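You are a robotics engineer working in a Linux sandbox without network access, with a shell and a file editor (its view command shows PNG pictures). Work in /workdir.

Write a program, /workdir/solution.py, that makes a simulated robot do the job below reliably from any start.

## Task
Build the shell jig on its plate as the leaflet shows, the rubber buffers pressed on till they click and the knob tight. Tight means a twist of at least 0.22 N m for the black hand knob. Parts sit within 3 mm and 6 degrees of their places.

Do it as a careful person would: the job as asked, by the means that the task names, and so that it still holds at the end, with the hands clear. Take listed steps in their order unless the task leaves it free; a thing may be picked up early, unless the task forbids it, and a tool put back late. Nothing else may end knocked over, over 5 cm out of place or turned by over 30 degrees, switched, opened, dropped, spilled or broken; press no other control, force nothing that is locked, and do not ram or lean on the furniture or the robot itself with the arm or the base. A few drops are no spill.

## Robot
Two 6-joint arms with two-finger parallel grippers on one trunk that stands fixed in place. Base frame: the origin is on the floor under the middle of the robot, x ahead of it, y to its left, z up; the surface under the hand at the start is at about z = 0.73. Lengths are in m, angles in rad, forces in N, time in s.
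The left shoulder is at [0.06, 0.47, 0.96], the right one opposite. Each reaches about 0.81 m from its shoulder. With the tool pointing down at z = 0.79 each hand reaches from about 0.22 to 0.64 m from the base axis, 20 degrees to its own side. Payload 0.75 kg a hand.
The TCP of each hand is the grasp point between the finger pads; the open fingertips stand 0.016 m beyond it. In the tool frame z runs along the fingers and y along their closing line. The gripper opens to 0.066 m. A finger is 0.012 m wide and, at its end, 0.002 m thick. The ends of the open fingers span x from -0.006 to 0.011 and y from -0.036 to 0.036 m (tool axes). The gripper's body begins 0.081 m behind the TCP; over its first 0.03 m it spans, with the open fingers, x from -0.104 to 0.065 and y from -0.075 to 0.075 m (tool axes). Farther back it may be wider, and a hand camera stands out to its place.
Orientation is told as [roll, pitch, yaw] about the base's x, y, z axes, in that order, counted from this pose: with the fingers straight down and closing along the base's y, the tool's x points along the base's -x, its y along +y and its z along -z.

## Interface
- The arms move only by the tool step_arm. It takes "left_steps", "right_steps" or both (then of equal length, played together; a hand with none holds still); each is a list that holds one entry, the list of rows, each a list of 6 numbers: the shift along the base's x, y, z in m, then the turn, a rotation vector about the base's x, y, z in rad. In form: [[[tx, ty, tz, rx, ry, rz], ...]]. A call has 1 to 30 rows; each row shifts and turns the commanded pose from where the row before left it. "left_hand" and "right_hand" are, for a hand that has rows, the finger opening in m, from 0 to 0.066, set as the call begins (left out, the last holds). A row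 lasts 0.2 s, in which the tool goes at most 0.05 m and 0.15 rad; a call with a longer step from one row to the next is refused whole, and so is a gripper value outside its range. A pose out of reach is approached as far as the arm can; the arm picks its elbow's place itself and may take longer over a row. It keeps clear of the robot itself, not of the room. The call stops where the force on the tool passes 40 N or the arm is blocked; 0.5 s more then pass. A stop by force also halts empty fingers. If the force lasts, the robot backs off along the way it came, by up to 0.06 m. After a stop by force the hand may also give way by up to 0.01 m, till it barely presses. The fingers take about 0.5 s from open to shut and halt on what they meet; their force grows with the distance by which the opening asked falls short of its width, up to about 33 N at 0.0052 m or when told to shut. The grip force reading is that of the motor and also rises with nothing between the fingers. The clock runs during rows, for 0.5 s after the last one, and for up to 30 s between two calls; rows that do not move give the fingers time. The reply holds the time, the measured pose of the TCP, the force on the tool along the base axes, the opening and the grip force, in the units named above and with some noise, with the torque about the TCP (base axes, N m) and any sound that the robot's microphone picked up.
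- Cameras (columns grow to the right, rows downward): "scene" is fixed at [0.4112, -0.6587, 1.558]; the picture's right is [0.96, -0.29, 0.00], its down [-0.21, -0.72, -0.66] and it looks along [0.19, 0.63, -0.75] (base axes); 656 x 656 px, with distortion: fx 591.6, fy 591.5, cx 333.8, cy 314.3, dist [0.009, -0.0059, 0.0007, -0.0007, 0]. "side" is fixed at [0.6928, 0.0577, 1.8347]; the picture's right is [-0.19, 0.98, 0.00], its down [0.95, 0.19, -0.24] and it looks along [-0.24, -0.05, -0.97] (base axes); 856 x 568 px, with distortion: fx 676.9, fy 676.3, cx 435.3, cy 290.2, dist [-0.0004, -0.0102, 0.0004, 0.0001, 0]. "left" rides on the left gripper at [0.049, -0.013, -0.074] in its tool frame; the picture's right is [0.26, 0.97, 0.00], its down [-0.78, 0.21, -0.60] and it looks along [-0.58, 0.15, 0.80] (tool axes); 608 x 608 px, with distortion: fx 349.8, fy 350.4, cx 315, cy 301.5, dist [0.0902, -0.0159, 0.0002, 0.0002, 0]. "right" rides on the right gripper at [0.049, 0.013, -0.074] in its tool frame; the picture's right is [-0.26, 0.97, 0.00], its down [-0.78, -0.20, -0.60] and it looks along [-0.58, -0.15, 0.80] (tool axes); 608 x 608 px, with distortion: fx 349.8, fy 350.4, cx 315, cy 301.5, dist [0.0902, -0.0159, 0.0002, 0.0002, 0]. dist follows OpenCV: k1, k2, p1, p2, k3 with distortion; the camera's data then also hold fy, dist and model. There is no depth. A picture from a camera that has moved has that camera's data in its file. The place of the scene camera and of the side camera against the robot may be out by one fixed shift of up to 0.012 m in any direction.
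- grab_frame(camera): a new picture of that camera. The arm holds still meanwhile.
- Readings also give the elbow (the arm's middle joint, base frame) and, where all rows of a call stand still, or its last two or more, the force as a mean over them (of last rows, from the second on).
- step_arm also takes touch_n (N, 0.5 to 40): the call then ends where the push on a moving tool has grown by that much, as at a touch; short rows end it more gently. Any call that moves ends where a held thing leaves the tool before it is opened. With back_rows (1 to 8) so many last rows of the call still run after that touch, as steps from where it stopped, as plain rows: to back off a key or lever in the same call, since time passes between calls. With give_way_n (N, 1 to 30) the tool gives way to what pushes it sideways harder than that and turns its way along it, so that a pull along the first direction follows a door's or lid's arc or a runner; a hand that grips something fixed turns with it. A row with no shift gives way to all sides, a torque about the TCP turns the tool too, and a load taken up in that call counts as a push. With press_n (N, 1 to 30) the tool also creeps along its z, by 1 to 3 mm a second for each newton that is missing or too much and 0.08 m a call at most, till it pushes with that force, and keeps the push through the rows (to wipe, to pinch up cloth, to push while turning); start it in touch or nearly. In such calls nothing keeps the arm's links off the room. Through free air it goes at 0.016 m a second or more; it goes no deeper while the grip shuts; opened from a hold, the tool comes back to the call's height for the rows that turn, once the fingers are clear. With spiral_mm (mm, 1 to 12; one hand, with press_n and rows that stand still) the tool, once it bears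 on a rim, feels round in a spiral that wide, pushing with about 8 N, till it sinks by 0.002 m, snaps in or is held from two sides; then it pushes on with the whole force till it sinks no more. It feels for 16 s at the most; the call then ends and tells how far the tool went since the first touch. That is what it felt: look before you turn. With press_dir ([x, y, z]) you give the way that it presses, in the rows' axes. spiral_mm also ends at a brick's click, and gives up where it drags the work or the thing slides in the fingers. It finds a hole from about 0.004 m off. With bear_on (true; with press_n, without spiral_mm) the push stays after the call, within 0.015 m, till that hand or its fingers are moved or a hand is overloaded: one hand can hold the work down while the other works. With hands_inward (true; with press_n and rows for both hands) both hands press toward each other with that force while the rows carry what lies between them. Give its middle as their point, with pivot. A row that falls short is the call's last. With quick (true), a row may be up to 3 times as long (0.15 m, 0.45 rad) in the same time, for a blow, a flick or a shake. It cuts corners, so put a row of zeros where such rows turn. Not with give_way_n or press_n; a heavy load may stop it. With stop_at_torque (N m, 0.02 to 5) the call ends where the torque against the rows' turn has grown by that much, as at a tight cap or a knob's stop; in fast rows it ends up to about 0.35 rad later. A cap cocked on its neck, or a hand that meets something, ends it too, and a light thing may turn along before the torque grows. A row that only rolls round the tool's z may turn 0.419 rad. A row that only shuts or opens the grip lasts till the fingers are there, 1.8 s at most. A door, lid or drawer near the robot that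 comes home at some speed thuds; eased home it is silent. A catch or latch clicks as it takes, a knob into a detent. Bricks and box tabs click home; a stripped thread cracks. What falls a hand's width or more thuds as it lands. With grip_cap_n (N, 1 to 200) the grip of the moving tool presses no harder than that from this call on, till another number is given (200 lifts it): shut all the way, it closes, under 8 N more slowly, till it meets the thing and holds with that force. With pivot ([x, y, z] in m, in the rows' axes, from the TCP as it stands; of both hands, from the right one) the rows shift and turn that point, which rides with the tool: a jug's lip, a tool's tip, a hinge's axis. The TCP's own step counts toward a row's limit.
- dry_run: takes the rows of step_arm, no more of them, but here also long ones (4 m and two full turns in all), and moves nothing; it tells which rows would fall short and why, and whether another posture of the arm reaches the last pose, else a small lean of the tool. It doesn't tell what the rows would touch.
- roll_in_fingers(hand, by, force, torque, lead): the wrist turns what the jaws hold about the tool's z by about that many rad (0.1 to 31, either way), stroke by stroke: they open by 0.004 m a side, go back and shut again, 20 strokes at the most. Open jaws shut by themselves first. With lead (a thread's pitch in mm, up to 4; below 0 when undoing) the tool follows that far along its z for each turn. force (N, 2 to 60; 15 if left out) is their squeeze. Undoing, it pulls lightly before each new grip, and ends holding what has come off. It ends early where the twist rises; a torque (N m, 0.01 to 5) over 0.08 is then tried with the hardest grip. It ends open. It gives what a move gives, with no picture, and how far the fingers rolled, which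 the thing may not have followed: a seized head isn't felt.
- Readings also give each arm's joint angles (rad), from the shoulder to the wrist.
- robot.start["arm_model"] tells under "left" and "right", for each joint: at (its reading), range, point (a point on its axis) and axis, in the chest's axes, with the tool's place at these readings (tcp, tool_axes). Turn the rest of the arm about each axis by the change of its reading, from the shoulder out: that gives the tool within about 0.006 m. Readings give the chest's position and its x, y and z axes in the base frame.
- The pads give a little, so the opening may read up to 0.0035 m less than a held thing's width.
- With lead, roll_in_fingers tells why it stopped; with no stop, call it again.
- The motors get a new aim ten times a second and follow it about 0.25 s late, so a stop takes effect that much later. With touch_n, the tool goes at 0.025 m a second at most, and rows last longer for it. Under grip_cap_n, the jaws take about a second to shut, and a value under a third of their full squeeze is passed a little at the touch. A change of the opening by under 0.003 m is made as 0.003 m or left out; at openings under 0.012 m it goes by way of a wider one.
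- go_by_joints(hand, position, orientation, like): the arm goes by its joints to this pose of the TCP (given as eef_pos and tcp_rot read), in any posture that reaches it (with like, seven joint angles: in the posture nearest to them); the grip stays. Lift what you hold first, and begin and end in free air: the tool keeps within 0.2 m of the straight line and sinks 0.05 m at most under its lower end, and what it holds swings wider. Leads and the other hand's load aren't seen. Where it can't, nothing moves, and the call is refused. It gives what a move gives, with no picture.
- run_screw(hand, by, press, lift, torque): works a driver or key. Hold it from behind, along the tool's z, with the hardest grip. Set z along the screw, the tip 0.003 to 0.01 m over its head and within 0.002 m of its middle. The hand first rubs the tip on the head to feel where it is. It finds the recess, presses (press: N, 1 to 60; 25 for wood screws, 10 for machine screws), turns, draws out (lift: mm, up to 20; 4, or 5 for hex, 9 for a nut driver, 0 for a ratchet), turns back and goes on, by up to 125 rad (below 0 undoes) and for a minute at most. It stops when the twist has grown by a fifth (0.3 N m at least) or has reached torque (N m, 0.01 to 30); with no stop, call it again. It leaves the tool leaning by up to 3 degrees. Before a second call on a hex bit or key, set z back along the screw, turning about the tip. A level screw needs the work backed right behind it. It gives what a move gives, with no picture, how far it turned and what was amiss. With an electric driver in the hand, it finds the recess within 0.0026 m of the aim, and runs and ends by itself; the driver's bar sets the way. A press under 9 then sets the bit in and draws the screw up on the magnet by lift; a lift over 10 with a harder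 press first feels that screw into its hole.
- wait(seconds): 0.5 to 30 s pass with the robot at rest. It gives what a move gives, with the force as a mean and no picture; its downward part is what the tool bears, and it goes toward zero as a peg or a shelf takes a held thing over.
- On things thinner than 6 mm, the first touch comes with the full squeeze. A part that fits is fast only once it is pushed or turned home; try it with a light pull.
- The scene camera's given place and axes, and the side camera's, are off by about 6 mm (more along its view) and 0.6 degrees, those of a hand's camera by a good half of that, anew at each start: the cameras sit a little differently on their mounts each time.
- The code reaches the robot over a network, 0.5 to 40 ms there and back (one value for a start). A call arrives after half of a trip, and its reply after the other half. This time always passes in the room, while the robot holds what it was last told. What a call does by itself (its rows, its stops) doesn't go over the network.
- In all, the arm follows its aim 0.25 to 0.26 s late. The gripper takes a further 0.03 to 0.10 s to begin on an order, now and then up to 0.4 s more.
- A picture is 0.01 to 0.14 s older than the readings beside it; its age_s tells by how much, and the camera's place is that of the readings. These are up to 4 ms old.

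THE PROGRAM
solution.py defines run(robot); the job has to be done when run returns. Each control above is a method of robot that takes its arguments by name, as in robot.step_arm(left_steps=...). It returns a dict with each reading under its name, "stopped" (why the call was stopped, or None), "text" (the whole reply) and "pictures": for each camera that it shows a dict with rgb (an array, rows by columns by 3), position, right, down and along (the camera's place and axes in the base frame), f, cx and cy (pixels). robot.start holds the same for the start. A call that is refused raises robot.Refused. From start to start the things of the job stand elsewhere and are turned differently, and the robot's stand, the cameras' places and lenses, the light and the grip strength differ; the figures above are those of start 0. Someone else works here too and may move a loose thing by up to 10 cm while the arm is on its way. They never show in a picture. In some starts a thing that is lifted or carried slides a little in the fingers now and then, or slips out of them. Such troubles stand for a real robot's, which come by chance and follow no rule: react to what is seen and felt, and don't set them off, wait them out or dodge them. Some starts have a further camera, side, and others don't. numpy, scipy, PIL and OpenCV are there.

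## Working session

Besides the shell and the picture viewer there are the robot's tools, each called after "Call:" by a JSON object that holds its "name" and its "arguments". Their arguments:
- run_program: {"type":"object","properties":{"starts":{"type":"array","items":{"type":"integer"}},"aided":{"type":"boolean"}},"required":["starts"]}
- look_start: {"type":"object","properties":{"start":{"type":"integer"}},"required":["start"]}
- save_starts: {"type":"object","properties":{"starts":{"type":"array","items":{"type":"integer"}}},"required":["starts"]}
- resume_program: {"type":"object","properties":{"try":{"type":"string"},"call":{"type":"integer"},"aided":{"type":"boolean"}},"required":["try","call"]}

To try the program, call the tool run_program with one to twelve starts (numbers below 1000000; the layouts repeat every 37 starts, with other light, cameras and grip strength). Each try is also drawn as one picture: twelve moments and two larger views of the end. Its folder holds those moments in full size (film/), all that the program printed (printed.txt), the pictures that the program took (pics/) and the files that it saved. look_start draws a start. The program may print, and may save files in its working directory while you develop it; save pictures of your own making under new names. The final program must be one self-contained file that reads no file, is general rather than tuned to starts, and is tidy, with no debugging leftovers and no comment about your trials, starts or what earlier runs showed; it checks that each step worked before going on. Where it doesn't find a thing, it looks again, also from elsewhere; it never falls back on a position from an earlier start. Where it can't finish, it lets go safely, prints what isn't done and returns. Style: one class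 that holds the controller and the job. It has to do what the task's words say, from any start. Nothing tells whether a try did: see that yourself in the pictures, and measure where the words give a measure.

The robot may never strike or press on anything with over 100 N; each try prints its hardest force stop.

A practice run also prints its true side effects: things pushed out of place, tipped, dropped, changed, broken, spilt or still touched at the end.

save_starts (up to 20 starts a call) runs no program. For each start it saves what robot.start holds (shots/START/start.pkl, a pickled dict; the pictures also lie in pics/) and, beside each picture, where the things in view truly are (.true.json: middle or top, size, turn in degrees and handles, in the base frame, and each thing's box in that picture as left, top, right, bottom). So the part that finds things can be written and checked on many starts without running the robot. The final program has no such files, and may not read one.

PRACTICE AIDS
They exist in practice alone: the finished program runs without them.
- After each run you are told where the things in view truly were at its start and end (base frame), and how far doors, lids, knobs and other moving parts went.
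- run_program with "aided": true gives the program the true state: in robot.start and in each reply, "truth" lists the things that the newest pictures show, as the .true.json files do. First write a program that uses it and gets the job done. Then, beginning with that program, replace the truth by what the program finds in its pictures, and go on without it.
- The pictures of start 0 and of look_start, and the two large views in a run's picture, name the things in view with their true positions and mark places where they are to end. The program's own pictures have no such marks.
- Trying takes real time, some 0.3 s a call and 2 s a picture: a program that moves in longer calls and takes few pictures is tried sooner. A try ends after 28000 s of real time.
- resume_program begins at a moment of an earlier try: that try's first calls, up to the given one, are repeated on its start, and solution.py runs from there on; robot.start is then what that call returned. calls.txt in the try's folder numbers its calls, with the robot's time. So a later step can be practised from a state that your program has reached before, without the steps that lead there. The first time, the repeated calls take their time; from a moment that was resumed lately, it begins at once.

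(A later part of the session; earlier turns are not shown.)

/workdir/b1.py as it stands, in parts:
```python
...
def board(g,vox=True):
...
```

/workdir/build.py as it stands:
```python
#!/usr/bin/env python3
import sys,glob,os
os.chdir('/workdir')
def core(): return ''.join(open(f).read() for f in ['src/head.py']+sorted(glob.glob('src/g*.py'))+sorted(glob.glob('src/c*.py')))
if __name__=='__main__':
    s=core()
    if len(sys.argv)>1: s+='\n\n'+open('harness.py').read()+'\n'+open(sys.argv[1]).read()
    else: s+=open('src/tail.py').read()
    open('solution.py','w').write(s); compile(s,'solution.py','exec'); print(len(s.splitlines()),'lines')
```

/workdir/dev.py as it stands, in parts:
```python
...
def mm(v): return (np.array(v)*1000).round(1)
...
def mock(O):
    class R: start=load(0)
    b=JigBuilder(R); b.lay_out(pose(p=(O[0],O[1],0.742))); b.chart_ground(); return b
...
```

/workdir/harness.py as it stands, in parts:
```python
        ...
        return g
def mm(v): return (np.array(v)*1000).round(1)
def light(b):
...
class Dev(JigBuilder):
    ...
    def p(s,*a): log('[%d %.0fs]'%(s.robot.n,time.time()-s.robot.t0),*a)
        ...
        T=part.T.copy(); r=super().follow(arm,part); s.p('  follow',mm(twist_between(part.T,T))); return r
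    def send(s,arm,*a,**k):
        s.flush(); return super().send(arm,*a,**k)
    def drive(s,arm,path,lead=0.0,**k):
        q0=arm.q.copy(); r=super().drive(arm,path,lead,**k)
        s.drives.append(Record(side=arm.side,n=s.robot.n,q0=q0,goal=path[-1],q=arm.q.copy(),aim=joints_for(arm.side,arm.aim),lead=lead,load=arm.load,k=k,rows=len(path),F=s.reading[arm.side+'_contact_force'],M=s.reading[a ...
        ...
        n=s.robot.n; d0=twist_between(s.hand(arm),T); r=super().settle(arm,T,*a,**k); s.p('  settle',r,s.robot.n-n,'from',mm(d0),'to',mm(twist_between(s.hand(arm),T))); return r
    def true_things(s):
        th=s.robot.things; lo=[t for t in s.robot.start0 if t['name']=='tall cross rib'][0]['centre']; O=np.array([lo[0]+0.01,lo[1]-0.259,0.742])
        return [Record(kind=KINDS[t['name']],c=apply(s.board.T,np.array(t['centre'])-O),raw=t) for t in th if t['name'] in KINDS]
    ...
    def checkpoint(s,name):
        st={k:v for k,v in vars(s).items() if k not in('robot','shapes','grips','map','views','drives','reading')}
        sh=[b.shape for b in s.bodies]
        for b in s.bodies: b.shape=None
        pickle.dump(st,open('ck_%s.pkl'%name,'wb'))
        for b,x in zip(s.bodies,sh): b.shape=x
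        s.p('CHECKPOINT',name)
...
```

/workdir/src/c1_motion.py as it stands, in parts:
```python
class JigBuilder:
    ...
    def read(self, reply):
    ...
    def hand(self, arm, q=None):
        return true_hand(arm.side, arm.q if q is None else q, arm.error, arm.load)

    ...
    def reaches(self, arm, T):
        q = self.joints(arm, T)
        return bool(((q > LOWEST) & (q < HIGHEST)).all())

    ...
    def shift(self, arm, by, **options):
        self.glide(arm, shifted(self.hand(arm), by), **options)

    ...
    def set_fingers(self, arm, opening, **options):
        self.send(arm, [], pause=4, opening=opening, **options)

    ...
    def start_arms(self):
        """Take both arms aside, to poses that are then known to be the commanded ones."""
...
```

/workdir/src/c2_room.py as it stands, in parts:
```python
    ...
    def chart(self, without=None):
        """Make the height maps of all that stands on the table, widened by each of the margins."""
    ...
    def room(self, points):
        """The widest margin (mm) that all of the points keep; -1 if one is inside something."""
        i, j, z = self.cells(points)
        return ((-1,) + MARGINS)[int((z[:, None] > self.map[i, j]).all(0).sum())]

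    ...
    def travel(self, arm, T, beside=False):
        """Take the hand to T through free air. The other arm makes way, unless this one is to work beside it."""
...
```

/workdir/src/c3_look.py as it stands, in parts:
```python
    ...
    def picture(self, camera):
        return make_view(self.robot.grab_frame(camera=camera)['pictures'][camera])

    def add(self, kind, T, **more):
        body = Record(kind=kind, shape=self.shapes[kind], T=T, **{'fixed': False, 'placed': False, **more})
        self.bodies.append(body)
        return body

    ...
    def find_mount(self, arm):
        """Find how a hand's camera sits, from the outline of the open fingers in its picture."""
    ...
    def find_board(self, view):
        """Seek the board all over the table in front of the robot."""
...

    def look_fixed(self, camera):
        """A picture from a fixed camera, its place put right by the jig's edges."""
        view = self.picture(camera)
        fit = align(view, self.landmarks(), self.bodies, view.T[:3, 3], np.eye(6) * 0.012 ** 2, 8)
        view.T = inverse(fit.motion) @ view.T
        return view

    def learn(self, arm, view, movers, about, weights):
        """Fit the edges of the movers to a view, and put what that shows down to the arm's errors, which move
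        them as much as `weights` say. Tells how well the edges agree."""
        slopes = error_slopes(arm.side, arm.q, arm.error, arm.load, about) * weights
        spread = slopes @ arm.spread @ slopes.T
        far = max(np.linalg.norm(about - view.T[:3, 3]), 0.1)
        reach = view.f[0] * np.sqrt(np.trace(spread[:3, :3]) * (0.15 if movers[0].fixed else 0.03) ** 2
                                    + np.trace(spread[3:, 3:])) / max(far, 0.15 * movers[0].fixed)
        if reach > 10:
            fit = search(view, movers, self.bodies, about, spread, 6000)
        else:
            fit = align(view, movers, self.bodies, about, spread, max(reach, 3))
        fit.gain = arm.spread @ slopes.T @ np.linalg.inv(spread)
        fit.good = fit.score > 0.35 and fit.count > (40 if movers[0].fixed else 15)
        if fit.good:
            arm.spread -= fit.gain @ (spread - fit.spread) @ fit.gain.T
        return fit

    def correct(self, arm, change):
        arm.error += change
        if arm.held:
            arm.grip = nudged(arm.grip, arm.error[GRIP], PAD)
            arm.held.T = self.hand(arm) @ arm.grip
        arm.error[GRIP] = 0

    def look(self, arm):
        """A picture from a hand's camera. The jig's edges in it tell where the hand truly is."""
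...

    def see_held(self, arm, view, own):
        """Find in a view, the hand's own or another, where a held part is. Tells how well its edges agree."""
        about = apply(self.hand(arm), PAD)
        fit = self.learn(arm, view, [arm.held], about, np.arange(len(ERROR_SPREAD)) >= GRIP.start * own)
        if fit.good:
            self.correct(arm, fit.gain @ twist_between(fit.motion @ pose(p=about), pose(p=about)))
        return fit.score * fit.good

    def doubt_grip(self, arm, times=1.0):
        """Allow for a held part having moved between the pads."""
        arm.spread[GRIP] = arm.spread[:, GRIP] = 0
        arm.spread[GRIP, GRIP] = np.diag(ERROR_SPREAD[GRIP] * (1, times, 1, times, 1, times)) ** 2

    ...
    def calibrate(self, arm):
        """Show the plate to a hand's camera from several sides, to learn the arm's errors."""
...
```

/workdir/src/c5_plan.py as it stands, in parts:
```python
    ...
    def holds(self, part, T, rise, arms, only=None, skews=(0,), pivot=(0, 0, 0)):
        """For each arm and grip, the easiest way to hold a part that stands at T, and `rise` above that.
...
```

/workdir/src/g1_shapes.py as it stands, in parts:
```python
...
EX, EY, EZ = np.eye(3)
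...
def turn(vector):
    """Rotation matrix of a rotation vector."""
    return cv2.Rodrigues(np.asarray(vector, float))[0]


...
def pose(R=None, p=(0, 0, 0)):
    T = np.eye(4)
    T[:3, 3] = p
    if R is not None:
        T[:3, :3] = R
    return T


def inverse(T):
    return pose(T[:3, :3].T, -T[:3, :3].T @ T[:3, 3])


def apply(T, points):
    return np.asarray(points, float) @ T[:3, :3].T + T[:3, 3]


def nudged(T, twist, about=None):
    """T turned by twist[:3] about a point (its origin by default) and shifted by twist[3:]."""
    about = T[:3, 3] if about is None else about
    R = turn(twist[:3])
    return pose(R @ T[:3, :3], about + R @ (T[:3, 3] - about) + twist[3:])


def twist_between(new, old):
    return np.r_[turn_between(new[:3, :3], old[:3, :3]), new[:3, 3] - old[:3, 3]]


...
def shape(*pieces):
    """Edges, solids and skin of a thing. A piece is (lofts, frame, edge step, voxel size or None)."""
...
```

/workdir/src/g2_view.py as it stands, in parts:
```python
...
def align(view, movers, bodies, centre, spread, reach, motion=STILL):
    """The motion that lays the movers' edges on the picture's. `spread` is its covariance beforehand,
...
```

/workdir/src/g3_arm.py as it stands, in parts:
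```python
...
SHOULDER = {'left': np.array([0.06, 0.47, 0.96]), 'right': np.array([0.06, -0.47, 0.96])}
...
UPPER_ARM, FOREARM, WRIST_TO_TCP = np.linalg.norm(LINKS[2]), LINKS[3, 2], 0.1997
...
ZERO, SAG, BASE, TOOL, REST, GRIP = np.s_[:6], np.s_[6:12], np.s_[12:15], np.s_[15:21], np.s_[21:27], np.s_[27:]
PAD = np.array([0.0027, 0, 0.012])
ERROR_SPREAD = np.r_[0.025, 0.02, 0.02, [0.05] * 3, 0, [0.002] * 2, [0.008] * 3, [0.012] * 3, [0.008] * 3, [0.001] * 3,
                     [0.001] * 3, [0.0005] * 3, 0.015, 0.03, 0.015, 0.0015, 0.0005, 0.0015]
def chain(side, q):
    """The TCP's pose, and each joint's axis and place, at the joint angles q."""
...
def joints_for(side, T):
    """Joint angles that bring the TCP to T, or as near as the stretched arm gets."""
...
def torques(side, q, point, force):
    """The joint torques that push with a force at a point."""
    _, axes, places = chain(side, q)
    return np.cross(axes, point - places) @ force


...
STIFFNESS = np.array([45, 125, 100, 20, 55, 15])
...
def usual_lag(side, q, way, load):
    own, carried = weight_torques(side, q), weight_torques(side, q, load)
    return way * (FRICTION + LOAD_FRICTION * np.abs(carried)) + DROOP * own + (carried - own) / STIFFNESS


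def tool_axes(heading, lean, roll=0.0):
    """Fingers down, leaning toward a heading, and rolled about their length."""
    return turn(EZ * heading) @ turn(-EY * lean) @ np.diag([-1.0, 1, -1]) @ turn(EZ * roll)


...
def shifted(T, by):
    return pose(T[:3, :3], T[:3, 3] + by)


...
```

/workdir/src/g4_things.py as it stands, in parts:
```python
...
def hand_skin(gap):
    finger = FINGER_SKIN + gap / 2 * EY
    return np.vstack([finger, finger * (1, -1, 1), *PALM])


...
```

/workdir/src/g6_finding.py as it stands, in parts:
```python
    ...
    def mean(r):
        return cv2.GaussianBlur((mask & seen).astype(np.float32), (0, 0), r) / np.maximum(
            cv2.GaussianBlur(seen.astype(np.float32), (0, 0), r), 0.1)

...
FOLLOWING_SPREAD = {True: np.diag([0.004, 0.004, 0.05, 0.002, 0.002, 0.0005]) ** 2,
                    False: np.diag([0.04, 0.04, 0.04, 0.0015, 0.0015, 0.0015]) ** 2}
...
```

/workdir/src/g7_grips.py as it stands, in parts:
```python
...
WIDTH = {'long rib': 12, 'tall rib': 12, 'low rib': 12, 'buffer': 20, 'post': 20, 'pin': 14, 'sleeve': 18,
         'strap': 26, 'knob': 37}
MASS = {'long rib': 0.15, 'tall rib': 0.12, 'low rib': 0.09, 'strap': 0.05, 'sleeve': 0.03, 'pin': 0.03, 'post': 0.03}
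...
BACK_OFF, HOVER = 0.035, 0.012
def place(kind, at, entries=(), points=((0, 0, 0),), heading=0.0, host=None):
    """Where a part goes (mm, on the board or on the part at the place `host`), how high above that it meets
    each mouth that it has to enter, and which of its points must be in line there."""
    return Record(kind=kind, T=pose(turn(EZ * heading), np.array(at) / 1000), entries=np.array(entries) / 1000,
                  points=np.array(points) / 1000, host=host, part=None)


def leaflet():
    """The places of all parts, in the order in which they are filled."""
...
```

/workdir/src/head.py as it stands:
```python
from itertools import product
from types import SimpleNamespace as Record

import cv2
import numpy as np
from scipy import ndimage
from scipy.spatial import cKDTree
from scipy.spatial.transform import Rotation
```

```bash
cd /workdir && cat > t.py <<'EOF'
from dev import *
for O,idx in (((0.52,0.03),5),((0.52,0.03),7),((0.52,0.08),7),((0.52,0.13),7)):
    b=mock(O); del b.bodies[1:]; L=leaflet()
    for pl in L[:5]: pl.part=b.add(pl.kind,b.board.T@pl.T)
    pl=L[idx]; T=pl.host.part.T@pl.T; b.chart(); print(O,mm(T[:2,3]-O))
    for arm in b.arms:
      for gap,zp in ((0.026,0.0115),(0.023,0.014)):
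        sk_=hand_skin(gap); res=[]
        for sk in range(-45,46,3):
          for psi in range(-90,91,6):
            for lean in range(-54,55,6):
              for roll in (0,np.pi):
                R=turn(EZ*np.radians(psi))@turn(EX*np.radians(sk))@tool_axes(0,np.radians(lean),roll)
                H=pose(R,apply(T,(0,0,zp+0.006))-R@PAD)
                w=H[:3,3]+0.012*EZ-WRIST_TO_TCP*R[:,2]-SHOULDER[arm.side]
                if np.linalg.norm(w)>0.6: continue
                if not b.reaches(arm,H): continue
                if len(res)>5 and abs(sk)>min(r[0] for r in res)+3: continue
                r=b.room(apply(H,sk_))
                if r>=1: res.append((abs(sk),sk,psi,lean,round(roll),r))
        res.sort(); print('  ',arm.side,gap,zp,res[:6])
EOF
time python3 t.py
```

```text
(0.52, 0.03) [56.  0.]
   left 0.026 0.0115 [(3, -3, -6, 30, 0, 1), (6, -6, -6, 30, 0, 1), (6, -6, 0, 30, 0, 1), (9, -9, -18, 24, 0, 1), (9, -9, -12, 30, 0, 1), (9, -9, -6, 24, 3, 1)]
   left 0.023 0.014 [(0, 0, -12, 30, 0, 1), (0, 0, 0, 36, 0, 1), (3, -3, -12, 30, 0, 1), (3, -3, -6, 30, 0, 2), (6, -6, -18, 30, 0, 1), (6, -6, -12, 30, 0, 2)]
   right 0.026 0.0115 [(24, 24, 12, 30, 0, 2), (24, 24, 18, 30, 0, 1), (27, 27, 12, 30, 0, 2), (27, 27, 18, 30, 0, 1), (30, 30, 6, 24, 0, 1), (30, 30, 12, 30, 0, 1)]
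   right 0.023 0.014 [(15, 15, 12, 36, 0, 1), (18, 18, 12, 36, 0, 1), (21, 21, 18, 36, 0, 1), (24, 24, 6, 30, 0, 1), (24, 24, 12, 30, 0, 3), (24, 24, 18, 36, 0, 1)]
(0.52, 0.03) [ 56. -62.]
   left 0.026 0.0115 []
   left 0.023 0.014 []
   right 0.026 0.0115 [(15, 15, -12, 24, 0, 1), (18, 18, -18, 18, 0, 2), (18, 18, -12, 18, 0, 3), (18, 18, -12, 24, 0, 1), (18, 18, -6, 18, 0, 3), (18, 18, 0, 18, 0, 3)]
   right 0.023 0.014 [(12, 12, -6, 24, 0, 1), (15, 15, -18, 24, 0, 1), (15, 15, -12, 24, 0, 2), (15, 15, -6, 24, 0, 1), (15, 15, 0, 24, 0, 1), (18, 18, -18, 18, 0, 3)]
(0.52, 0.08) [ 56. -62.]
   left 0.026 0.0115 []
   left 0.023 0.014 []
   right 0.026 0.0115 [(24, 24, 0, 24, 0, 2), (27, 27, -12, 24, 0, 1), (27, 27, -6, 24, 0, 3), (27, 27, 0, 24, 0, 2), (27, 27, 6, 24, 0, 2), (27, 27, 12, 24, 0, 1)]
   right 0.023 0.014 [(27, 27, -12, 24, 0, 1), (27, 27, -6, 24, 0, 2), (27, 27, -6, 30, 0, 1), (27, 27, 0, 24, 0, 2), (27, 27, 0, 30, 0, 1), (27, 27, 6, 24, 0, 3)]
(0.52, 0.13) [ 56. -62.]
   left 0.026 0.0115 [(3, -3, -24, 18, 0, 1), (3, -3, -18, 18, 0, 2), (3, 3, -18, 24, 0, 1), (6, -6, -18, 18, 0, 2), (6, -6, -12, 18, 0, 1), (6, 6, -18, 24, 0, 1)]
   left 0.023 0.014 [(0, 0, -18, 24, 0, 1), (3, -3, -18, 24, 0, 1), (3, 3, -18, 24, 0, 1), (6, -6, -18, 18, 0, 1), (6, -6, -12, 18, 0, 2), (9, -9, -18, 18, 0, 1)]
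   right 0.026 0.0115 [(36, 36, 0, 30, 0, 1), (39, 39, 0, 30, 0, 1), (39, 39, 6, 30, 0, 1), (42, 42, -6, 24, 0, 1), (42, 42, 0, 24, 0, 1), (42, 42, 0, 30, 0, 1)]
   right 0.023 0.014 [(33, 33, 18, 36, 0, 1), (36, 36, -6, 30, 0, 1), (36, 36, 0, 30, 0, 1), (36, 36, 6, 30, 0, 1), (36, 36, 12, 36, 0, 1)]
real	2m47.166s
user	2m34.678s
sys	0m0.645s
```

```bash
cd /workdir
cat > src/c6_handle.py <<'EOF'

    # ------------------------------------------------------------ taking and setting
    def follow(self, view, part, spread):
        """Lay a part that is not held on its edges in a view. False if they are not there."""
        fit = align(view, [part], self.bodies, apply(part.T, part.shape.outline.mean(0)), spread, 6)
        if fit.score > 0.38:
            part.T = fit.motion @ part.T
        return fit.score > 0.38

    def pick(self, part, hold):
        arm = hold.arm
        part.T = hold.upright
        ahead = inverse(part.T) @ hold.T @ hold.H
        back = -(part.T @ ahead)[:3, 2] * BACK_OFF
        self.set_fingers(arm, hold.opening)
        self.travel(arm, shifted(part.T @ ahead, back))
        if not self.follow(self.look(arm), part, FOLLOWING_SPREAD[part.rests]):
            raise RuntimeError('the %s is no longer where it was' % part.kind)
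        self.arrive(arm, shifted(part.T @ ahead, 0.65 * back), 0.35 * back, within=0.0015)
        self.arrive(arm, part.T @ ahead, 0.3 * back, within=0.0013)
        self.set_fingers(arm, 0)
        if not -0.0045 < arm.gap - WIDTH[part.kind] / 1000 < 0.002:
            raise RuntimeError('the fingers did not close on the %s' % part.kind)
        pad = pose(p=apply(hold.H, PAD))
        off = twist_between(inverse(self.hand(arm)) @ part.T @ pad, inverse(hold.H) @ pad)
        arm.held, arm.grip = part, nudged(inverse(hold.H), off * (0, 1, 0, 1, 0, 1), PAD)
        arm.load, part.fixed = MASS.get(part.kind, 0.01), False
        self.doubt_grip(arm)
        self.shift(arm, 0.03 * EZ)

    def observe(self, arm):
        """Find where the hand truly is and how the part sits in it, also if that has slid."""
        view = self.look(arm)
        for times in (1, 4):
            self.doubt_grip(arm, times)
            if self.see_held(arm, view):
                return
        raise RuntimeError('the %s is not to be seen in the hand' % arm.held.kind)

    def push(self, arm, point, force, steps=3):
        """Bear down at a point with a force, little by little."""
        lead = torques(arm.side, arm.q, point, -force * EZ) / STIFFNESS
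        slack = arm.q + usual_lag(arm.side, arm.q, np.sign(lead) * (np.abs(lead) > 0.002), arm.load)
        self.send(arm, [chain(arm.side, slack + lead * k / steps)[0] for k in range(1, steps + 1)], pause=2)

    def lower(self, arm, target, height, points, force, short=0.001):
        """Let a held part down to a height over its target, if need be with a push. Tells how far above it stays."""
        def left():
            return (apply(arm.held.T, points) - apply(target, points))[:, 2].mean() - height

        self.shift(arm, -left() * EZ, step=0.003 + 0.03 * left())
        for share in (0.5, 1):
            if left() > short:
                self.push(arm, apply(arm.held.T, points).mean(0), share * force)
        return left()

    def line_up(self, arm, target, height, points):
        self.arrive(arm, shifted(target, height * EZ) @ inverse(arm.grip), (HOVER - 0.002) * EZ, apply(arm.grip, points))

    def enter(self, arm, target, entry, points):
        """Lead a held part into a mouth that it meets at the height `entry`. After a miss it is looked at anew."""
        for attempt in range(8):
            aside = 0.0006 * (attempt > 1) * (EX * np.cos(2.4 * attempt) + EY * np.sin(2.4 * attempt))
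            self.line_up(arm, shifted(target, aside), entry + 0.0025, points)
            if self.lower(arm, target, entry - 0.006, points, 2.5, 0.003) < 0.003:
                return
            self.shift(arm, HOVER * EZ)
            self.observe(arm)
        raise RuntimeError('the %s does not go in' % arm.held.kind)

    def release(self, arm, opening):
        """Take the push off, open the fingers and draw them back."""
        self.drive(arm, [arm.q])
        self.set_fingers(arm, opening)
        arm.held, arm.load = None, 0.0
        self.shift(arm, -BACK_OFF * self.hand(arm)[:3, 2])

    def insert(self, place, hold):
        arm, target = hold.arm, hold.T
        self.travel(arm, shifted(target, (place.entries[0] + HOVER) * EZ) @ inverse(arm.grip))
        self.observe(arm)
        for entry in place.entries:
            if entry < place.entries[0] - 2 * HOVER:
                self.lower(arm, target, entry + HOVER, place.points, 3, 0.004)
                self.observe(arm)
            self.enter(arm, target, entry, place.points)
        if self.lower(arm, target, -0.001, place.points, 5, 0.0015) > 0.003:
            raise RuntimeError('the %s does not go home' % place.kind)
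        self.release(arm, hold.opening)
EOF
python3 - <<'EOF'
def sub(f,a,b):
    s=open(f).read(); assert a in s,(f,a); open(f,'w').write(s.replace(a,b,1))
def cut(f,a,b,new=''):
    s=open(f).read(); i=s.index(a); j=s.index(b,i) if b else len(s); open(f,'w').write(s[:i]+new+s[j:])
f='src/c3_look.py'
cut(f,"    def see_held(","    def doubt_grip(",'''    def see_held(self, arm, view):
        """Find in a hand's own view how a part sits between its pads. Tells how well its edges agree."""
        about = apply(self.hand(arm), PAD)
        fit = self.learn(arm, view, [arm.held], about, np.arange(len(ERROR_SPREAD)) >= GRIP.start)
        if fit.good:
            self.correct(arm, fit.gain @ twist_between(fit.motion @ pose(p=about), pose(p=about)))
        return fit.score * fit.good

''')
cut(f,"    def look_fixed(","    def learn(")
f='harness.py'
cut(f,"    def see_held(","    def send(",'''    def see_held(s,arm,view):
        g=arm.grip.copy(); T=arm.held.T.copy(); r=super().see_held(arm,view); s.p('  held','%.2f'%r,'grip',mm(twist_between(arm.grip@pose(p=apply(inverse(g),PAD)),g@pose(p=apply(inverse(g),PAD))))); return r
    def follow(s,view,part,spread):
        T=part.T.copy(); r=super().follow(view,part,spread); s.p('  follow',part.kind,r,mm(twist_between(part.T,T))); return r
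    def lower(s,arm,target,height,*a,**k):
        n=s.robot.n; r=super().lower(arm,target,height,*a,**k); s.p('  lower to',mm(height),'left',mm(r),'calls',s.robot.n-n,'off',mm(twist_between(arm.held.T,shifted(target,height*EZ)))); return r
''')
cut(f,"    def drive(","    def true_things(",'''    def drive(s,arm,path,**k):
        q0=arm.q.copy(); super().drive(arm,path,**k)
        s.drives.append(Record(side=arm.side,n=s.robot.n,q0=q0,goal=path[-1],q=arm.q.copy(),aim=joints_for(arm.side,arm.aim),trim=arm.trim.copy(),way=arm.way,load=arm.load,k=k,rows=len(path),F=s.reading[arm.side+'_contact_force'],M=s.reading[arm.side+'_moment']))
    def arrive(s,arm,T,*a,**k):
        n=s.robot.n; d0=twist_between(s.hand(arm),T); super().arrive(arm,T,*a,**k); s.p('  arrive',s.robot.n-n,'to',mm(twist_between(s.hand(arm),T)))
''')
sub(f,"def mm(v): return (np.array(v)*1000).round(1)","def mm(v): return str((np.array(v)*1000).round(1).tolist()).replace(',','')")
EOF
cat > e4.py <<'EOF'
def setup(b):
    for a in b.arms: b.find_mount(a)
    b.start_arms()
    b.p('board',b.find_board(b.picture('scene')),b.board.T[:3,3])
    for a in b.arms: b.calibrate(a)
    b.places=leaflet()
    b.checkpoint('cal')
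def main(b):
    setup(b)
    ribs=b.bodies[1:6]; L,R=b.arms
    for k,pl in zip((3,4,1,0,2),b.places):
        part=ribs[k]; G=b.board.T@pl.T; part.rests=True
        B=b.holds(part,G,pl.entries[0]+0.01,[L]); A=b.holds(part,part.T,0.04,[L],B)
        k=min(A,key=lambda k:A[k].cost+B[k].cost); b.p(part.kind,'pad',mm(apply(A[k].H,PAD)),'lean',np.degrees(np.arccos(-A[k].H[2,2])).round())
        b.pick(part,A[k]); b.p('gap',L.gap,b.reading['left_gripper_force'])
        b.insert(pl,B[k]); part.T=B[k].T; pl.part=part
        b.follow(b.look(L),part,FOLLOWING_SPREAD[True]); part.fixed=part.placed=True
        b.checkpoint('rib%d'%sum(r.placed for r in ribs))
EOF
./build.py e4.py
```

```text
1456 lines
```

Call:
{"name": "run_program", "arguments": {"starts": [6,20,2,43,57,80,94,101,117,131]}}

```text
start 6: the program ran to its end; ended at 235 s after 121 calls; force stops 0; side effects: jig long1 is still touched; picture: runs/017_start6/film.png
truly, at the start (base frame, m): long rib middle [0.51, 0.418, 0.812], turned 0.0 degrees; long rib middle [0.51, 0.375, 0.812], turned 0.0 degrees; low cross rib middle [0.51, 0.332, 0.8], turned 0.0 degrees; tall cross rib middle [0.51, 0.289, 0.809], turned 0.0 degrees; low cross rib middle [0.51, 0.246, 0.8], turned 0.0 degrees; stop post middle [0.35, -0.166, 0.762], turned -108.0 degrees; heel pin middle [0.627, -0.369, 0.761], turned -58.0 degrees; brass sleeve middle [0.373, 0.034, 0.751], turned 18.0 degrees; clamp strap middle [0.482, -0.349, 0.748], turned -155.0 degrees; rubber buffer middle [0.362, -0.104, 0.75], turned 44.0 degrees; rubber buffer middle [0.344, -0.304, 0.75], turned -160.0 degrees; rubber buffer middle [0.559, -0.374, 0.75], turned -30.0 degrees; rubber buffer middle [0.386, -0.225, 0.75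], turned 58.0 degrees; rubber buffer middle [0.386, -0.37, 0.75], turned 172.0 degrees; rubber buffer middle [0.441, -0.225, 0.75], turned 58.0 degrees; black hand knob middle [0.49, -0.271, 0.754], turned -91.0 degrees
truly, at the end (base frame, m): long rib middle [0.51, 0.418, 0.812], turned 0.0 degrees; long rib middle [0.544, 0.03, 0.831], turned -90.0 degrees; low cross rib middle [0.51, 0.332, 0.8], turned 0.0 degrees; tall cross rib middle [0.51, 0.289, 0.809], turned 0.0 degrees; low cross rib middle [0.51, 0.246, 0.8], turned 0.0 degrees; stop post middle [0.35, -0.166, 0.762], turned -108.0 degrees; heel pin middle [0.627, -0.369, 0.761], turned -58.0 degrees; brass sleeve middle [0.373, 0.034, 0.751], turned 18.0 degrees; clamp strap middle [0.482, -0.35, 0.748], turned -155.0 degrees; rubber buffer middle [0.362, -0.104, 0.75], turned 44.0 degrees; rubber buffer middle [0.344, -0.304, 0.75], turned -160.0 degrees; rubber buffer middle [0.559, -0.374, 0.75], turned -30.0 degrees; rubber buffer middle [0.386, -0.225, 0.75], turned 58.0 degrees; rubber buffer middle [0.386, -0.37, 0.75], turned 172.0 degrees; rubber buffer middle [0.441, -0.225, 0.75], turned 58.0 degrees; black hand knob middle [0.49, -0.271, 0.754], turned -91.0 degrees
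EXC RuntimeError('the long rib does not go in')
real 468 s, of it robot 402 s, calls 121, pictures 17, sim 235 s

start 20: the program ran to its end; ended at 312 s after 141 calls; force stops 0; side effects: none; picture: runs/017_start20/film.png
truly, at the start (base frame, m): long rib middle [0.41, 0.418, 0.812], turned 0.0 degrees; long rib middle [0.41, 0.375, 0.812], turned 0.0 degrees; low cross rib middle [0.41, 0.332, 0.8], turned 0.0 degrees; tall cross rib middle [0.41, 0.289, 0.809], turned 0.0 degrees; low cross rib middle [0.41, 0.246, 0.8], turned 0.0 degrees; stop post middle [0.483, -0.36, 0.762], turned 102.0 degrees; heel pin middle [0.497, -0.24, 0.761], turned 116.0 degrees; brass sleeve middle [0.488, -0.276, 0.751], turned -53.0 degrees; clamp strap middle [0.28, -0.273, 0.748], turned -90.0 degrees; rubber buffer middle [0.548, 0.061, 0.75], turned 127.0 degrees; rubber buffer middle [0.427, -0.276, 0.75], turned 26.0 degrees; rubber buffer middle [0.312, -0.361, 0.75], turned 175.0 degrees; rubber buffer middle [0.494, -0.314, 0.75], turned -77.0 degrees; rubber buffer middle [0.28, -0.21, 0.75], turned 17.0 degrees; rubber buffer middle [0.36, -0.368, 0.75], turned -67.0 degrees; black hand knob middle [0.282, -0.022, 0.754], turned -62.0 degrees
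truly, at the end (base frame, m): long rib middle [0.396, 0.03, 0.817], turned -90.0 degrees; long rib middle [0.444, 0.03, 0.817], turned -90.0 degrees; low cross rib middle [0.42, 0.093, 0.815], turned 0.0 degrees; tall cross rib middle [0.421, 0.03, 0.824], turned 0.0 degrees; low cross rib middle [0.421, -0.032, 0.816], turned 180.0 degrees; stop post middle [0.483, -0.36, 0.762], turned 102.0 degrees; heel pin middle [0.497, -0.24, 0.761], turned 116.0 degrees; brass sleeve middle [0.488, -0.276, 0.751], turned -53.0 degrees; clamp strap middle [0.28, -0.273, 0.748], turned -90.0 degrees; rubber buffer middle [0.548, 0.061, 0.75], turned 127.0 degrees; rubber buffer middle [0.427, -0.276, 0.75], turned 26.0 degrees; rubber buffer middle [0.312, -0.361, 0.75], turned 175.0 degrees; rubber buffer middle [0.494, -0.314, 0.75], turned -77.0 degrees; rubber buffer middle [0.28, -0.21, 0.75], turned 17.0 degrees; rubber buffer middle [0.36, -0.368, 0.75], turned -67.0 degrees; black hand knob middle [0.282, -0.022, 0.754], turned -62.0 degrees
real 504 s, of it robot 418 s, calls 141, pictures 25, sim 312 s

start 2: the program ran to its end; ended at 79 s after 25 calls; force stops 0; side effects: jig long1 is still touched; picture: runs/017_start2/film.png
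truly, at the start (base frame, m): long rib middle [0.51, 0.468, 0.812], turned 0.0 degrees; long rib middle [0.51, 0.425, 0.812], turned 0.0 degrees; low cross rib middle [0.51, 0.382, 0.8], turned 0.0 degrees; tall cross rib middle [0.51, 0.339, 0.809], turned 0.0 degrees; low cross rib middle [0.51, 0.296, 0.8], turned 0.0 degrees; stop post middle [0.642, -0.335, 0.75], turned -169.0 degrees; heel pin middle [0.398, -0.13, 0.761], turned 144.0 degrees; brass sleeve middle [0.382, -0.003, 0.751], turned -132.0 degrees; clamp strap middle [0.375, -0.288, 0.748], turned 98.0 degrees; rubber buffer middle [0.452, -0.168, 0.75], turned -112.0 degrees; rubber buffer middle [0.654, 0.081, 0.75], turned -112.0 degrees; rubber buffer middle [0.524, -0.211, 0.75], turned 12.0 degrees; rubber buffer middle [0.347, -0.057, 0.75], turned 13.0 degrees; rubber buffer middle [0.383, -0.096, 0.75], turned -91.0 degrees; rubber buffer middle [0.582, -0.228, 0.75], turned 45.0 degrees; black hand knob middle [0.531, -0.299, 0.754], turned 18.0 degrees
truly, at the end (base frame, m): long rib middle [0.51, 0.468, 0.812], turned 0.0 degrees; long rib middle [0.511, 0.425, 0.846], turned 0.0 degrees; low cross rib middle [0.51, 0.382, 0.8], turned 0.0 degrees; tall cross rib middle [0.51, 0.339, 0.809], turned 0.0 degrees; low cross rib middle [0.51, 0.296, 0.8], turned 0.0 degrees; stop post middle [0.642, -0.335, 0.75], turned -169.0 degrees; heel pin middle [0.398, -0.13, 0.761], turned 144.0 degrees; brass sleeve middle [0.382, -0.003, 0.751], turned -132.0 degrees; clamp strap middle [0.375, -0.288, 0.748], turned 98.0 degrees; rubber buffer middle [0.452, -0.168, 0.75], turned -112.0 degrees; rubber buffer middle [0.654, 0.081, 0.75], turned -112.0 degrees; rubber buffer middle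 [0.524, -0.211, 0.75], turned 12.0 degrees; rubber buffer middle [0.347, -0.057, 0.75], turned 12.0 degrees; rubber buffer middle [0.383, -0.096, 0.75], turned -91.0 degrees; rubber buffer middle [0.582, -0.228, 0.75], turned 45.0 degrees; black hand knob middle [0.531, -0.299, 0.754], turned 18.0 degrees
EXC RuntimeError('no clear way for the left arm')
real 160 s, of it robot 89 s, calls 25, pictures 8, sim 79 s

start 43: the program ran to its end; ended at 368 s after 185 calls; force stops 0; side effects: none; picture: runs/017_start43/film.png
truly, at the start (base frame, m): long rib middle [0.51, 0.418, 0.812], turned 0.0 degrees; long rib middle [0.51, 0.375, 0.812], turned 0.0 degrees; low cross rib middle [0.51, 0.332, 0.8], turned 0.0 degrees; tall cross rib middle [0.51, 0.289, 0.809], turned 0.0 degrees; low cross rib middle [0.51, 0.246, 0.8], turned 0.0 degrees; stop post middle [0.35, -0.166, 0.762], turned -108.0 degrees; heel pin middle [0.627, -0.369, 0.761], turned -58.0 degrees; brass sleeve middle [0.373, 0.034, 0.751], turned 18.0 degrees; clamp strap middle [0.482, -0.349, 0.748], turned -155.0 degrees; rubber buffer middle [0.362, -0.104, 0.75], turned 44.0 degrees; rubber buffer middle [0.344, -0.304, 0.75], turned -160.0 degrees; rubber buffer middle [0.559, -0.374, 0.75], turned -30.0 degrees; rubber buffer middle [0.386, -0.225, 0.75], turned 58.0 degrees; rubber buffer middle [0.386, -0.37, 0.75], turned 172.0 degrees; rubber buffer middle [0.441, -0.225, 0.75], turned 58.0 degrees; black hand knob middle [0.49, -0.271, 0.754], turned -91.0 degrees
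truly, at the end (base frame, m): long rib middle [0.496, 0.03, 0.817], turned -90.0 degrees; long rib middle [0.544, 0.03, 0.817], turned -90.0 degrees; low cross rib middle [0.52, 0.092, 0.815], turned 0.0 degrees; tall cross rib middle [0.521, 0.03, 0.824], turned 0.0 degrees; low cross rib middle [0.521, -0.032, 0.815], turned 0.0 degrees; stop post middle [0.35, -0.166, 0.762], turned -108.0 degrees; heel pin middle [0.627, -0.369, 0.761], turned -58.0 degrees; brass sleeve middle [0.373, 0.034, 0.751], turned 18.0 degrees; clamp strap middle [0.482, -0.35, 0.748], turned -155.0 degrees; rubber buffer middle [0.362, -0.104, 0.75], turned 44.0 degrees; rubber buffer middle [0.344, -0.304, 0.75], turned -160.0 degrees; rubber buffer middle [0.559, -0.374, 0.75], turned -30.0 degrees; rubber buffer middle [0.386, -0.225, 0.75], turned 58.0 degrees; rubber buffer middle [0.386, -0.37, 0.75], turned 172.0 degrees; rubber buffer middle [0.441, -0.225, 0.75], turned 58.0 degrees; jig kit board middle [0.5, 0.03, 0.747], turned -90.0 degrees
real 617 s, of it robot 537 s, calls 185, pictures 30, sim 368 s

start 57: the program ran to its end; ended at 316 s after 142 calls; force stops 0; side effects: none; picture: runs/017_start57/film.png
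truly, at the start (base frame, m): long rib middle [0.41, 0.418, 0.812], turned 0.0 degrees; long rib middle [0.41, 0.375, 0.812], turned 0.0 degrees; low cross rib middle [0.41, 0.332, 0.8], turned 0.0 degrees; tall cross rib middle [0.41, 0.289, 0.809], turned 0.0 degrees; low cross rib middle [0.41, 0.246, 0.8], turned 0.0 degrees; stop post middle [0.483, -0.36, 0.762], turned 102.0 degrees; heel pin middle [0.497, -0.24, 0.761], turned 116.0 degrees; brass sleeve middle [0.488, -0.276, 0.751], turned -53.0 degrees; clamp strap middle [0.28, -0.273, 0.748], turned -90.0 degrees; rubber buffer middle [0.548, 0.061, 0.75], turned 127.0 degrees; rubber buffer middle [0.427, -0.276, 0.75], turned 26.0 degrees; rubber buffer middle [0.312, -0.361, 0.75], turned 175.0 degrees; rubber buffer middle [0.494, -0.314, 0.75], turned -77.0 degrees; rubber buffer middle [0.28, -0.21, 0.75], turned 17.0 degrees; rubber buffer middle [0.36, -0.368, 0.75], turned -67.0 degrees; black hand knob middle [0.282, -0.022, 0.754], turned -62.0 degrees
truly, at the end (base frame, m): long rib middle [0.396, 0.03, 0.817], turned -90.0 degrees; long rib middle [0.444, 0.03, 0.817], turned -90.0 degrees; low cross rib middle [0.419, 0.093, 0.815], turned 0.0 degrees; tall cross rib middle [0.42, 0.03, 0.824], turned 0.0 degrees; low cross rib middle [0.42, -0.031, 0.815], turned 180.0 degrees; stop post middle [0.483, -0.36, 0.762], turned 102.0 degrees; heel pin middle [0.497, -0.24, 0.761], turned 116.0 degrees; brass sleeve middle [0.488, -0.276, 0.751], turned -53.0 degrees; clamp strap middle [0.28, -0.273, 0.748], turned -90.0 degrees; rubber buffer middle [0.548, 0.061, 0.75], turned 127.0 degrees; rubber buffer middle [0.427, -0.276, 0.75], turned 26.0 degrees; rubber buffer middle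 [0.312, -0.361, 0.75], turned 175.0 degrees; rubber buffer middle [0.494, -0.314, 0.75], turned -77.0 degrees; rubber buffer middle [0.28, -0.21, 0.75], turned 17.0 degrees; rubber buffer middle [0.36, -0.368, 0.75], turned -67.0 degrees; black hand knob middle [0.282, -0.022, 0.754], turned -62.0 degrees
real 510 s, of it robot 410 s, calls 142, pictures 25, sim 316 s

start 80: the program ran to its end; ended at 108 s after 41 calls; force stops 0; side effects: jig long1 is still touched; picture: runs/017_start80/film.png
truly, at the start (base frame, m): long rib middle [0.51, 0.418, 0.812], turned 0.0 degrees; long rib middle [0.51, 0.375, 0.812], turned 0.0 degrees; low cross rib middle [0.51, 0.332, 0.8], turned 0.0 degrees; tall cross rib middle [0.51, 0.289, 0.809], turned 0.0 degrees; low cross rib middle [0.51, 0.246, 0.8], turned 0.0 degrees; stop post middle [0.35, -0.166, 0.762], turned -108.0 degrees; heel pin middle [0.627, -0.369, 0.761], turned -58.0 degrees; brass sleeve middle [0.373, 0.034, 0.751], turned 18.0 degrees; clamp strap middle [0.482, -0.349, 0.748], turned -155.0 degrees; rubber buffer middle [0.362, -0.104, 0.75], turned 44.0 degrees; rubber buffer middle [0.344, -0.304, 0.75], turned -160.0 degrees; rubber buffer middle [0.559, -0.374, 0.75], turned -30.0 degrees; rubber buffer middle [0.386, -0.225, 0.75], turned 58.0 degrees; rubber buffer middle [0.386, -0.37, 0.75], turned 172.0 degrees; rubber buffer middle [0.441, -0.225, 0.75], turned 58.0 degrees; black hand knob middle [0.49, -0.271, 0.754], turned -91.0 degrees
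truly, at the end (base frame, m): long rib middle [0.51, 0.418, 0.812], turned 0.0 degrees; long rib middle [0.546, 0.029, 0.831], turned -90.0 degrees; low cross rib middle [0.51, 0.332, 0.8], turned 0.0 degrees; tall cross rib middle [0.51, 0.289, 0.809], turned 0.0 degrees; low cross rib middle [0.51, 0.246, 0.8], turned 0.0 degrees; stop post middle [0.35, -0.166, 0.762], turned -108.0 degrees; heel pin middle [0.627, -0.369, 0.761], turned -58.0 degrees; brass sleeve middle [0.373, 0.034, 0.751], turned 18.0 degrees; clamp strap middle [0.482, -0.349, 0.748], turned -155.0 degrees; rubber buffer middle [0.362, -0.104, 0.75], turned 44.0 degrees; rubber buffer middle [0.344, -0.304, 0.75], turned -160.0 degrees; rubber buffer middle [0.559, -0.374, 0.75], turned -30.0 degrees; rubber buffer middle [0.386, -0.225, 0.75], turned 58.0 degrees; rubber buffer middle [0.386, -0.37, 0.75], turned 172.0 degrees; rubber buffer middle [0.441, -0.225, 0.75], turned 58.0 degrees; black hand knob middle [0.49, -0.271, 0.754], turned -91.0 degrees
EXC RuntimeError('the left hand does not come to its place')
real 198 s, of it robot 134 s, calls 41, pictures 9, sim 108 s

start 94: the program ran to its end; ended at 302 s after 135 calls; force stops 0; side effects: jig cross0 is still touched; picture: runs/017_start94/film.png
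truly, at the start (base frame, m): long rib middle [0.41, 0.418, 0.812], turned 0.0 degrees; long rib middle [0.41, 0.375, 0.812], turned 0.0 degrees; low cross rib middle [0.41, 0.332, 0.8], turned 0.0 degrees; tall cross rib middle [0.41, 0.289, 0.809], turned 0.0 degrees; low cross rib middle [0.41, 0.246, 0.8], turned 0.0 degrees; stop post middle [0.483, -0.36, 0.762], turned 102.0 degrees; heel pin middle [0.497, -0.24, 0.761], turned 116.0 degrees; brass sleeve middle [0.488, -0.276, 0.751], turned -53.0 degrees; clamp strap middle [0.28, -0.273, 0.748], turned -90.0 degrees; rubber buffer middle [0.548, 0.061, 0.75], turned 127.0 degrees; rubber buffer middle [0.427, -0.276, 0.75], turned 26.0 degrees; rubber buffer middle [0.312, -0.361, 0.75], turned 175.0 degrees; rubber buffer middle [0.494, -0.314, 0.75], turned -77.0 degrees; rubber buffer middle [0.28, -0.21, 0.75], turned 17.0 degrees; rubber buffer middle [0.36, -0.368, 0.75], turned -67.0 degrees; black hand knob middle [0.282, -0.022, 0.754], turned -62.0 degrees
truly, at the end (base frame, m): long rib middle [0.396, 0.03, 0.817], turned -90.0 degrees; long rib middle [0.444, 0.03, 0.817], turned -90.0 degrees; low cross rib middle [0.421, 0.091, 0.816], turned 0.0 degrees; tall cross rib middle [0.42, 0.03, 0.824], turned 0.0 degrees; low cross rib middle [0.421, -0.032, 0.815], turned -180.0 degrees; stop post middle [0.483, -0.36, 0.762], turned 102.0 degrees; heel pin middle [0.497, -0.24, 0.761], turned 116.0 degrees; brass sleeve middle [0.488, -0.276, 0.751], turned -53.0 degrees; clamp strap middle [0.28, -0.274, 0.748], turned -90.0 degrees; rubber buffer middle [0.548, 0.061, 0.75], turned 127.0 degrees; rubber buffer middle [0.427, -0.276, 0.75], turned 26.0 degrees; rubber buffer middle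 [0.312, -0.361, 0.75], turned 175.0 degrees; rubber buffer middle [0.494, -0.314, 0.75], turned -77.0 degrees; rubber buffer middle [0.28, -0.21, 0.75], turned 17.0 degrees; rubber buffer middle [0.36, -0.368, 0.75], turned -67.0 degrees; black hand knob middle [0.282, -0.022, 0.754], turned -62.0 degrees
EXC RuntimeError('the low rib does not go home')
real 509 s, of it robot 414 s, calls 135, pictures 24, sim 302 s

start 101: the program ran to its end; ended at 298 s after 137 calls; force stops 0; side effects: none; picture: runs/017_start101/film.png
truly, at the start (base frame, m): long rib middle [0.51, 0.518, 0.812], turned 0.0 degrees; long rib middle [0.51, 0.475, 0.812], turned 0.0 degrees; low cross rib middle [0.51, 0.432, 0.8], turned 0.0 degrees; tall cross rib middle [0.51, 0.389, 0.809], turned 0.0 degrees; low cross rib middle [0.51, 0.346, 0.8], turned 0.0 degrees; stop post middle [0.344, -0.226, 0.762], turned -23.0 degrees; heel pin middle [0.633, -0.282, 0.749], turned -134.0 degrees; brass sleeve middle [0.65, -0.077, 0.751], turned -102.0 degrees; clamp strap middle [0.456, -0.123, 0.748], turned -55.0 degrees; rubber buffer middle [0.588, -0.303, 0.738], turned -67.0 degrees; rubber buffer middle [0.343, -0.059, 0.75], turned -42.0 degrees; rubber buffer middle [0.387, -0.027, 0.75], turned 117.0 degrees; rubber buffer middle [0.584, -0.137, 0.75], turned 12.0 degrees; rubber buffer middle [0.546, -0.134, 0.75], turned -6.0 degrees; rubber buffer middle [0.367, -0.274, 0.75], turned -25.0 degrees; black hand knob middle [0.362, 0.044, 0.754], turned -47.0 degrees
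truly, at the end (base frame, m): long rib middle [0.496, 0.13, 0.817], turned -90.0 degrees; long rib middle [0.544, 0.13, 0.817], turned -90.0 degrees; low cross rib middle [0.519, 0.193, 0.816], turned 0.0 degrees; tall cross rib middle [0.52, 0.13, 0.824], turned 0.0 degrees; low cross rib middle [0.519, 0.068, 0.815], turned -1.0 degrees; stop post middle [0.344, -0.226, 0.762], turned -23.0 degrees; heel pin middle [0.633, -0.282, 0.749], turned -134.0 degrees; brass sleeve middle [0.65, -0.077, 0.751], turned -102.0 degrees; clamp strap middle [0.456, -0.123, 0.748], turned -55.0 degrees; rubber buffer middle [0.588, -0.303, 0.738], turned -67.0 degrees; rubber buffer middle [0.343, -0.059, 0.75], turned -42.0 degrees; rubber buffer middle [0.387, -0.027, 0.75], turned 117.0 degrees; rubber buffer middle [0.584, -0.137, 0.75], turned 12.0 degrees; rubber buffer middle [0.546, -0.134, 0.75], turned -6.0 degrees; rubber buffer middle [0.367, -0.274, 0.75], turned -26.0 degrees; black hand knob middle [0.362, 0.044, 0.754], turned -47.0 degrees
real 504 s, of it robot 396 s, calls 137, pictures 25, sim 298 s

start 117: the program ran to its end; ended at 339 s after 156 calls; force stops 0; side effects: none; picture: runs/017_start117/film.png
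truly, at the start (base frame, m): long rib middle [0.51, 0.418, 0.812], turned 0.0 degrees; long rib middle [0.51, 0.375, 0.812], turned 0.0 degrees; low cross rib middle [0.51, 0.332, 0.8], turned 0.0 degrees; tall cross rib middle [0.51, 0.289, 0.809], turned 0.0 degrees; low cross rib middle [0.51, 0.246, 0.8], turned 0.0 degrees; stop post middle [0.35, -0.166, 0.762], turned -108.0 degrees; heel pin middle [0.627, -0.369, 0.761], turned -58.0 degrees; brass sleeve middle [0.373, 0.034, 0.751], turned 18.0 degrees; clamp strap middle [0.482, -0.349, 0.748], turned -155.0 degrees; rubber buffer middle [0.362, -0.104, 0.75], turned 44.0 degrees; rubber buffer middle [0.344, -0.304, 0.75], turned -160.0 degrees; rubber buffer middle [0.559, -0.374, 0.75], turned -30.0 degrees; rubber buffer middle [0.386, -0.225, 0.75], turned 58.0 degrees; rubber buffer middle [0.386, -0.37, 0.75], turned 172.0 degrees; rubber buffer middle [0.441, -0.225, 0.75], turned 58.0 degrees; black hand knob middle [0.49, -0.271, 0.754], turned -91.0 degrees
truly, at the end (base frame, m): long rib middle [0.496, 0.03, 0.817], turned -90.0 degrees; long rib middle [0.544, 0.03, 0.817], turned -90.0 degrees; low cross rib middle [0.52, 0.093, 0.815], turned 0.0 degrees; tall cross rib middle [0.52, 0.03, 0.824], turned 0.0 degrees; low cross rib middle [0.52, -0.032, 0.815], turned 0.0 degrees; stop post middle [0.35, -0.166, 0.762], turned -108.0 degrees; heel pin middle [0.627, -0.369, 0.761], turned -58.0 degrees; brass sleeve middle [0.373, 0.034, 0.751], turned 18.0 degrees; clamp strap middle [0.482, -0.349, 0.748], turned -155.0 degrees; rubber buffer middle [0.362, -0.104, 0.75], turned 44.0 degrees; rubber buffer middle [0.344, -0.304, 0.75], turned -160.0 degrees; rubber buffer middle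 [0.559, -0.374, 0.75], turned -30.0 degrees; rubber buffer middle [0.386, -0.225, 0.75], turned 58.0 degrees; rubber buffer middle [0.386, -0.37, 0.75], turned 172.0 degrees; rubber buffer middle [0.441, -0.225, 0.75], turned 58.0 degrees; black hand knob middle [0.49, -0.271, 0.754], turned -91.0 degrees
real 591 s, of it robot 491 s, calls 156, pictures 25, sim 339 s

start 131: the program ran to its end; ended at 302 s after 135 calls; force stops 0; side effects: none; picture: runs/017_start131/film.png
truly, at the start (base frame, m): long rib middle [0.41, 0.418, 0.812], turned 0.0 degrees; long rib middle [0.41, 0.375, 0.812], turned 0.0 degrees; low cross rib middle [0.41, 0.332, 0.8], turned 0.0 degrees; tall cross rib middle [0.41, 0.289, 0.809], turned 0.0 degrees; low cross rib middle [0.41, 0.246, 0.8], turned 0.0 degrees; stop post middle [0.483, -0.36, 0.762], turned 102.0 degrees; heel pin middle [0.497, -0.24, 0.761], turned 116.0 degrees; brass sleeve middle [0.488, -0.276, 0.751], turned -53.0 degrees; clamp strap middle [0.28, -0.273, 0.748], turned -90.0 degrees; rubber buffer middle [0.548, 0.061, 0.75], turned 127.0 degrees; rubber buffer middle [0.427, -0.276, 0.75], turned 26.0 degrees; rubber buffer middle [0.312, -0.361, 0.75], turned 175.0 degrees; rubber buffer middle [0.494, -0.314, 0.75], turned -77.0 degrees; rubber buffer middle [0.28, -0.21, 0.75], turned 17.0 degrees; rubber buffer middle [0.36, -0.368, 0.75], turned -67.0 degrees; black hand knob middle [0.282, -0.022, 0.754], turned -62.0 degrees
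truly, at the end (base frame, m): long rib middle [0.396, 0.03, 0.817], turned -90.0 degrees; long rib middle [0.444, 0.03, 0.817], turned -90.0 degrees; low cross rib middle [0.42, 0.092, 0.815], turned 180.0 degrees; tall cross rib middle [0.42, 0.03, 0.825], turned 0.0 degrees; low cross rib middle [0.419, -0.032, 0.816], turned 180.0 degrees; stop post middle [0.483, -0.36, 0.762], turned 102.0 degrees; heel pin middle [0.497, -0.24, 0.761], turned 116.0 degrees; brass sleeve middle [0.488, -0.276, 0.751], turned -53.0 degrees; clamp strap middle [0.28, -0.274, 0.748], turned -90.0 degrees; rubber buffer middle [0.548, 0.061, 0.75], turned 127.0 degrees; rubber buffer middle [0.427, -0.276, 0.75], turned 26.0 degrees; rubber buffer middle [0.312, -0.361, 0.75], turned 175.0 degrees; rubber buffer middle [0.494, -0.314, 0.75], turned -77.0 degrees; rubber buffer middle [0.28, -0.21, 0.75], turned 17.0 degrees; rubber buffer middle [0.36, -0.368, 0.75], turned -67.0 degrees; black hand knob middle [0.282, -0.022, 0.754], turned -62.0 degrees
real 506 s, of it robot 408 s, calls 135, pictures 25, sim 302 s
```

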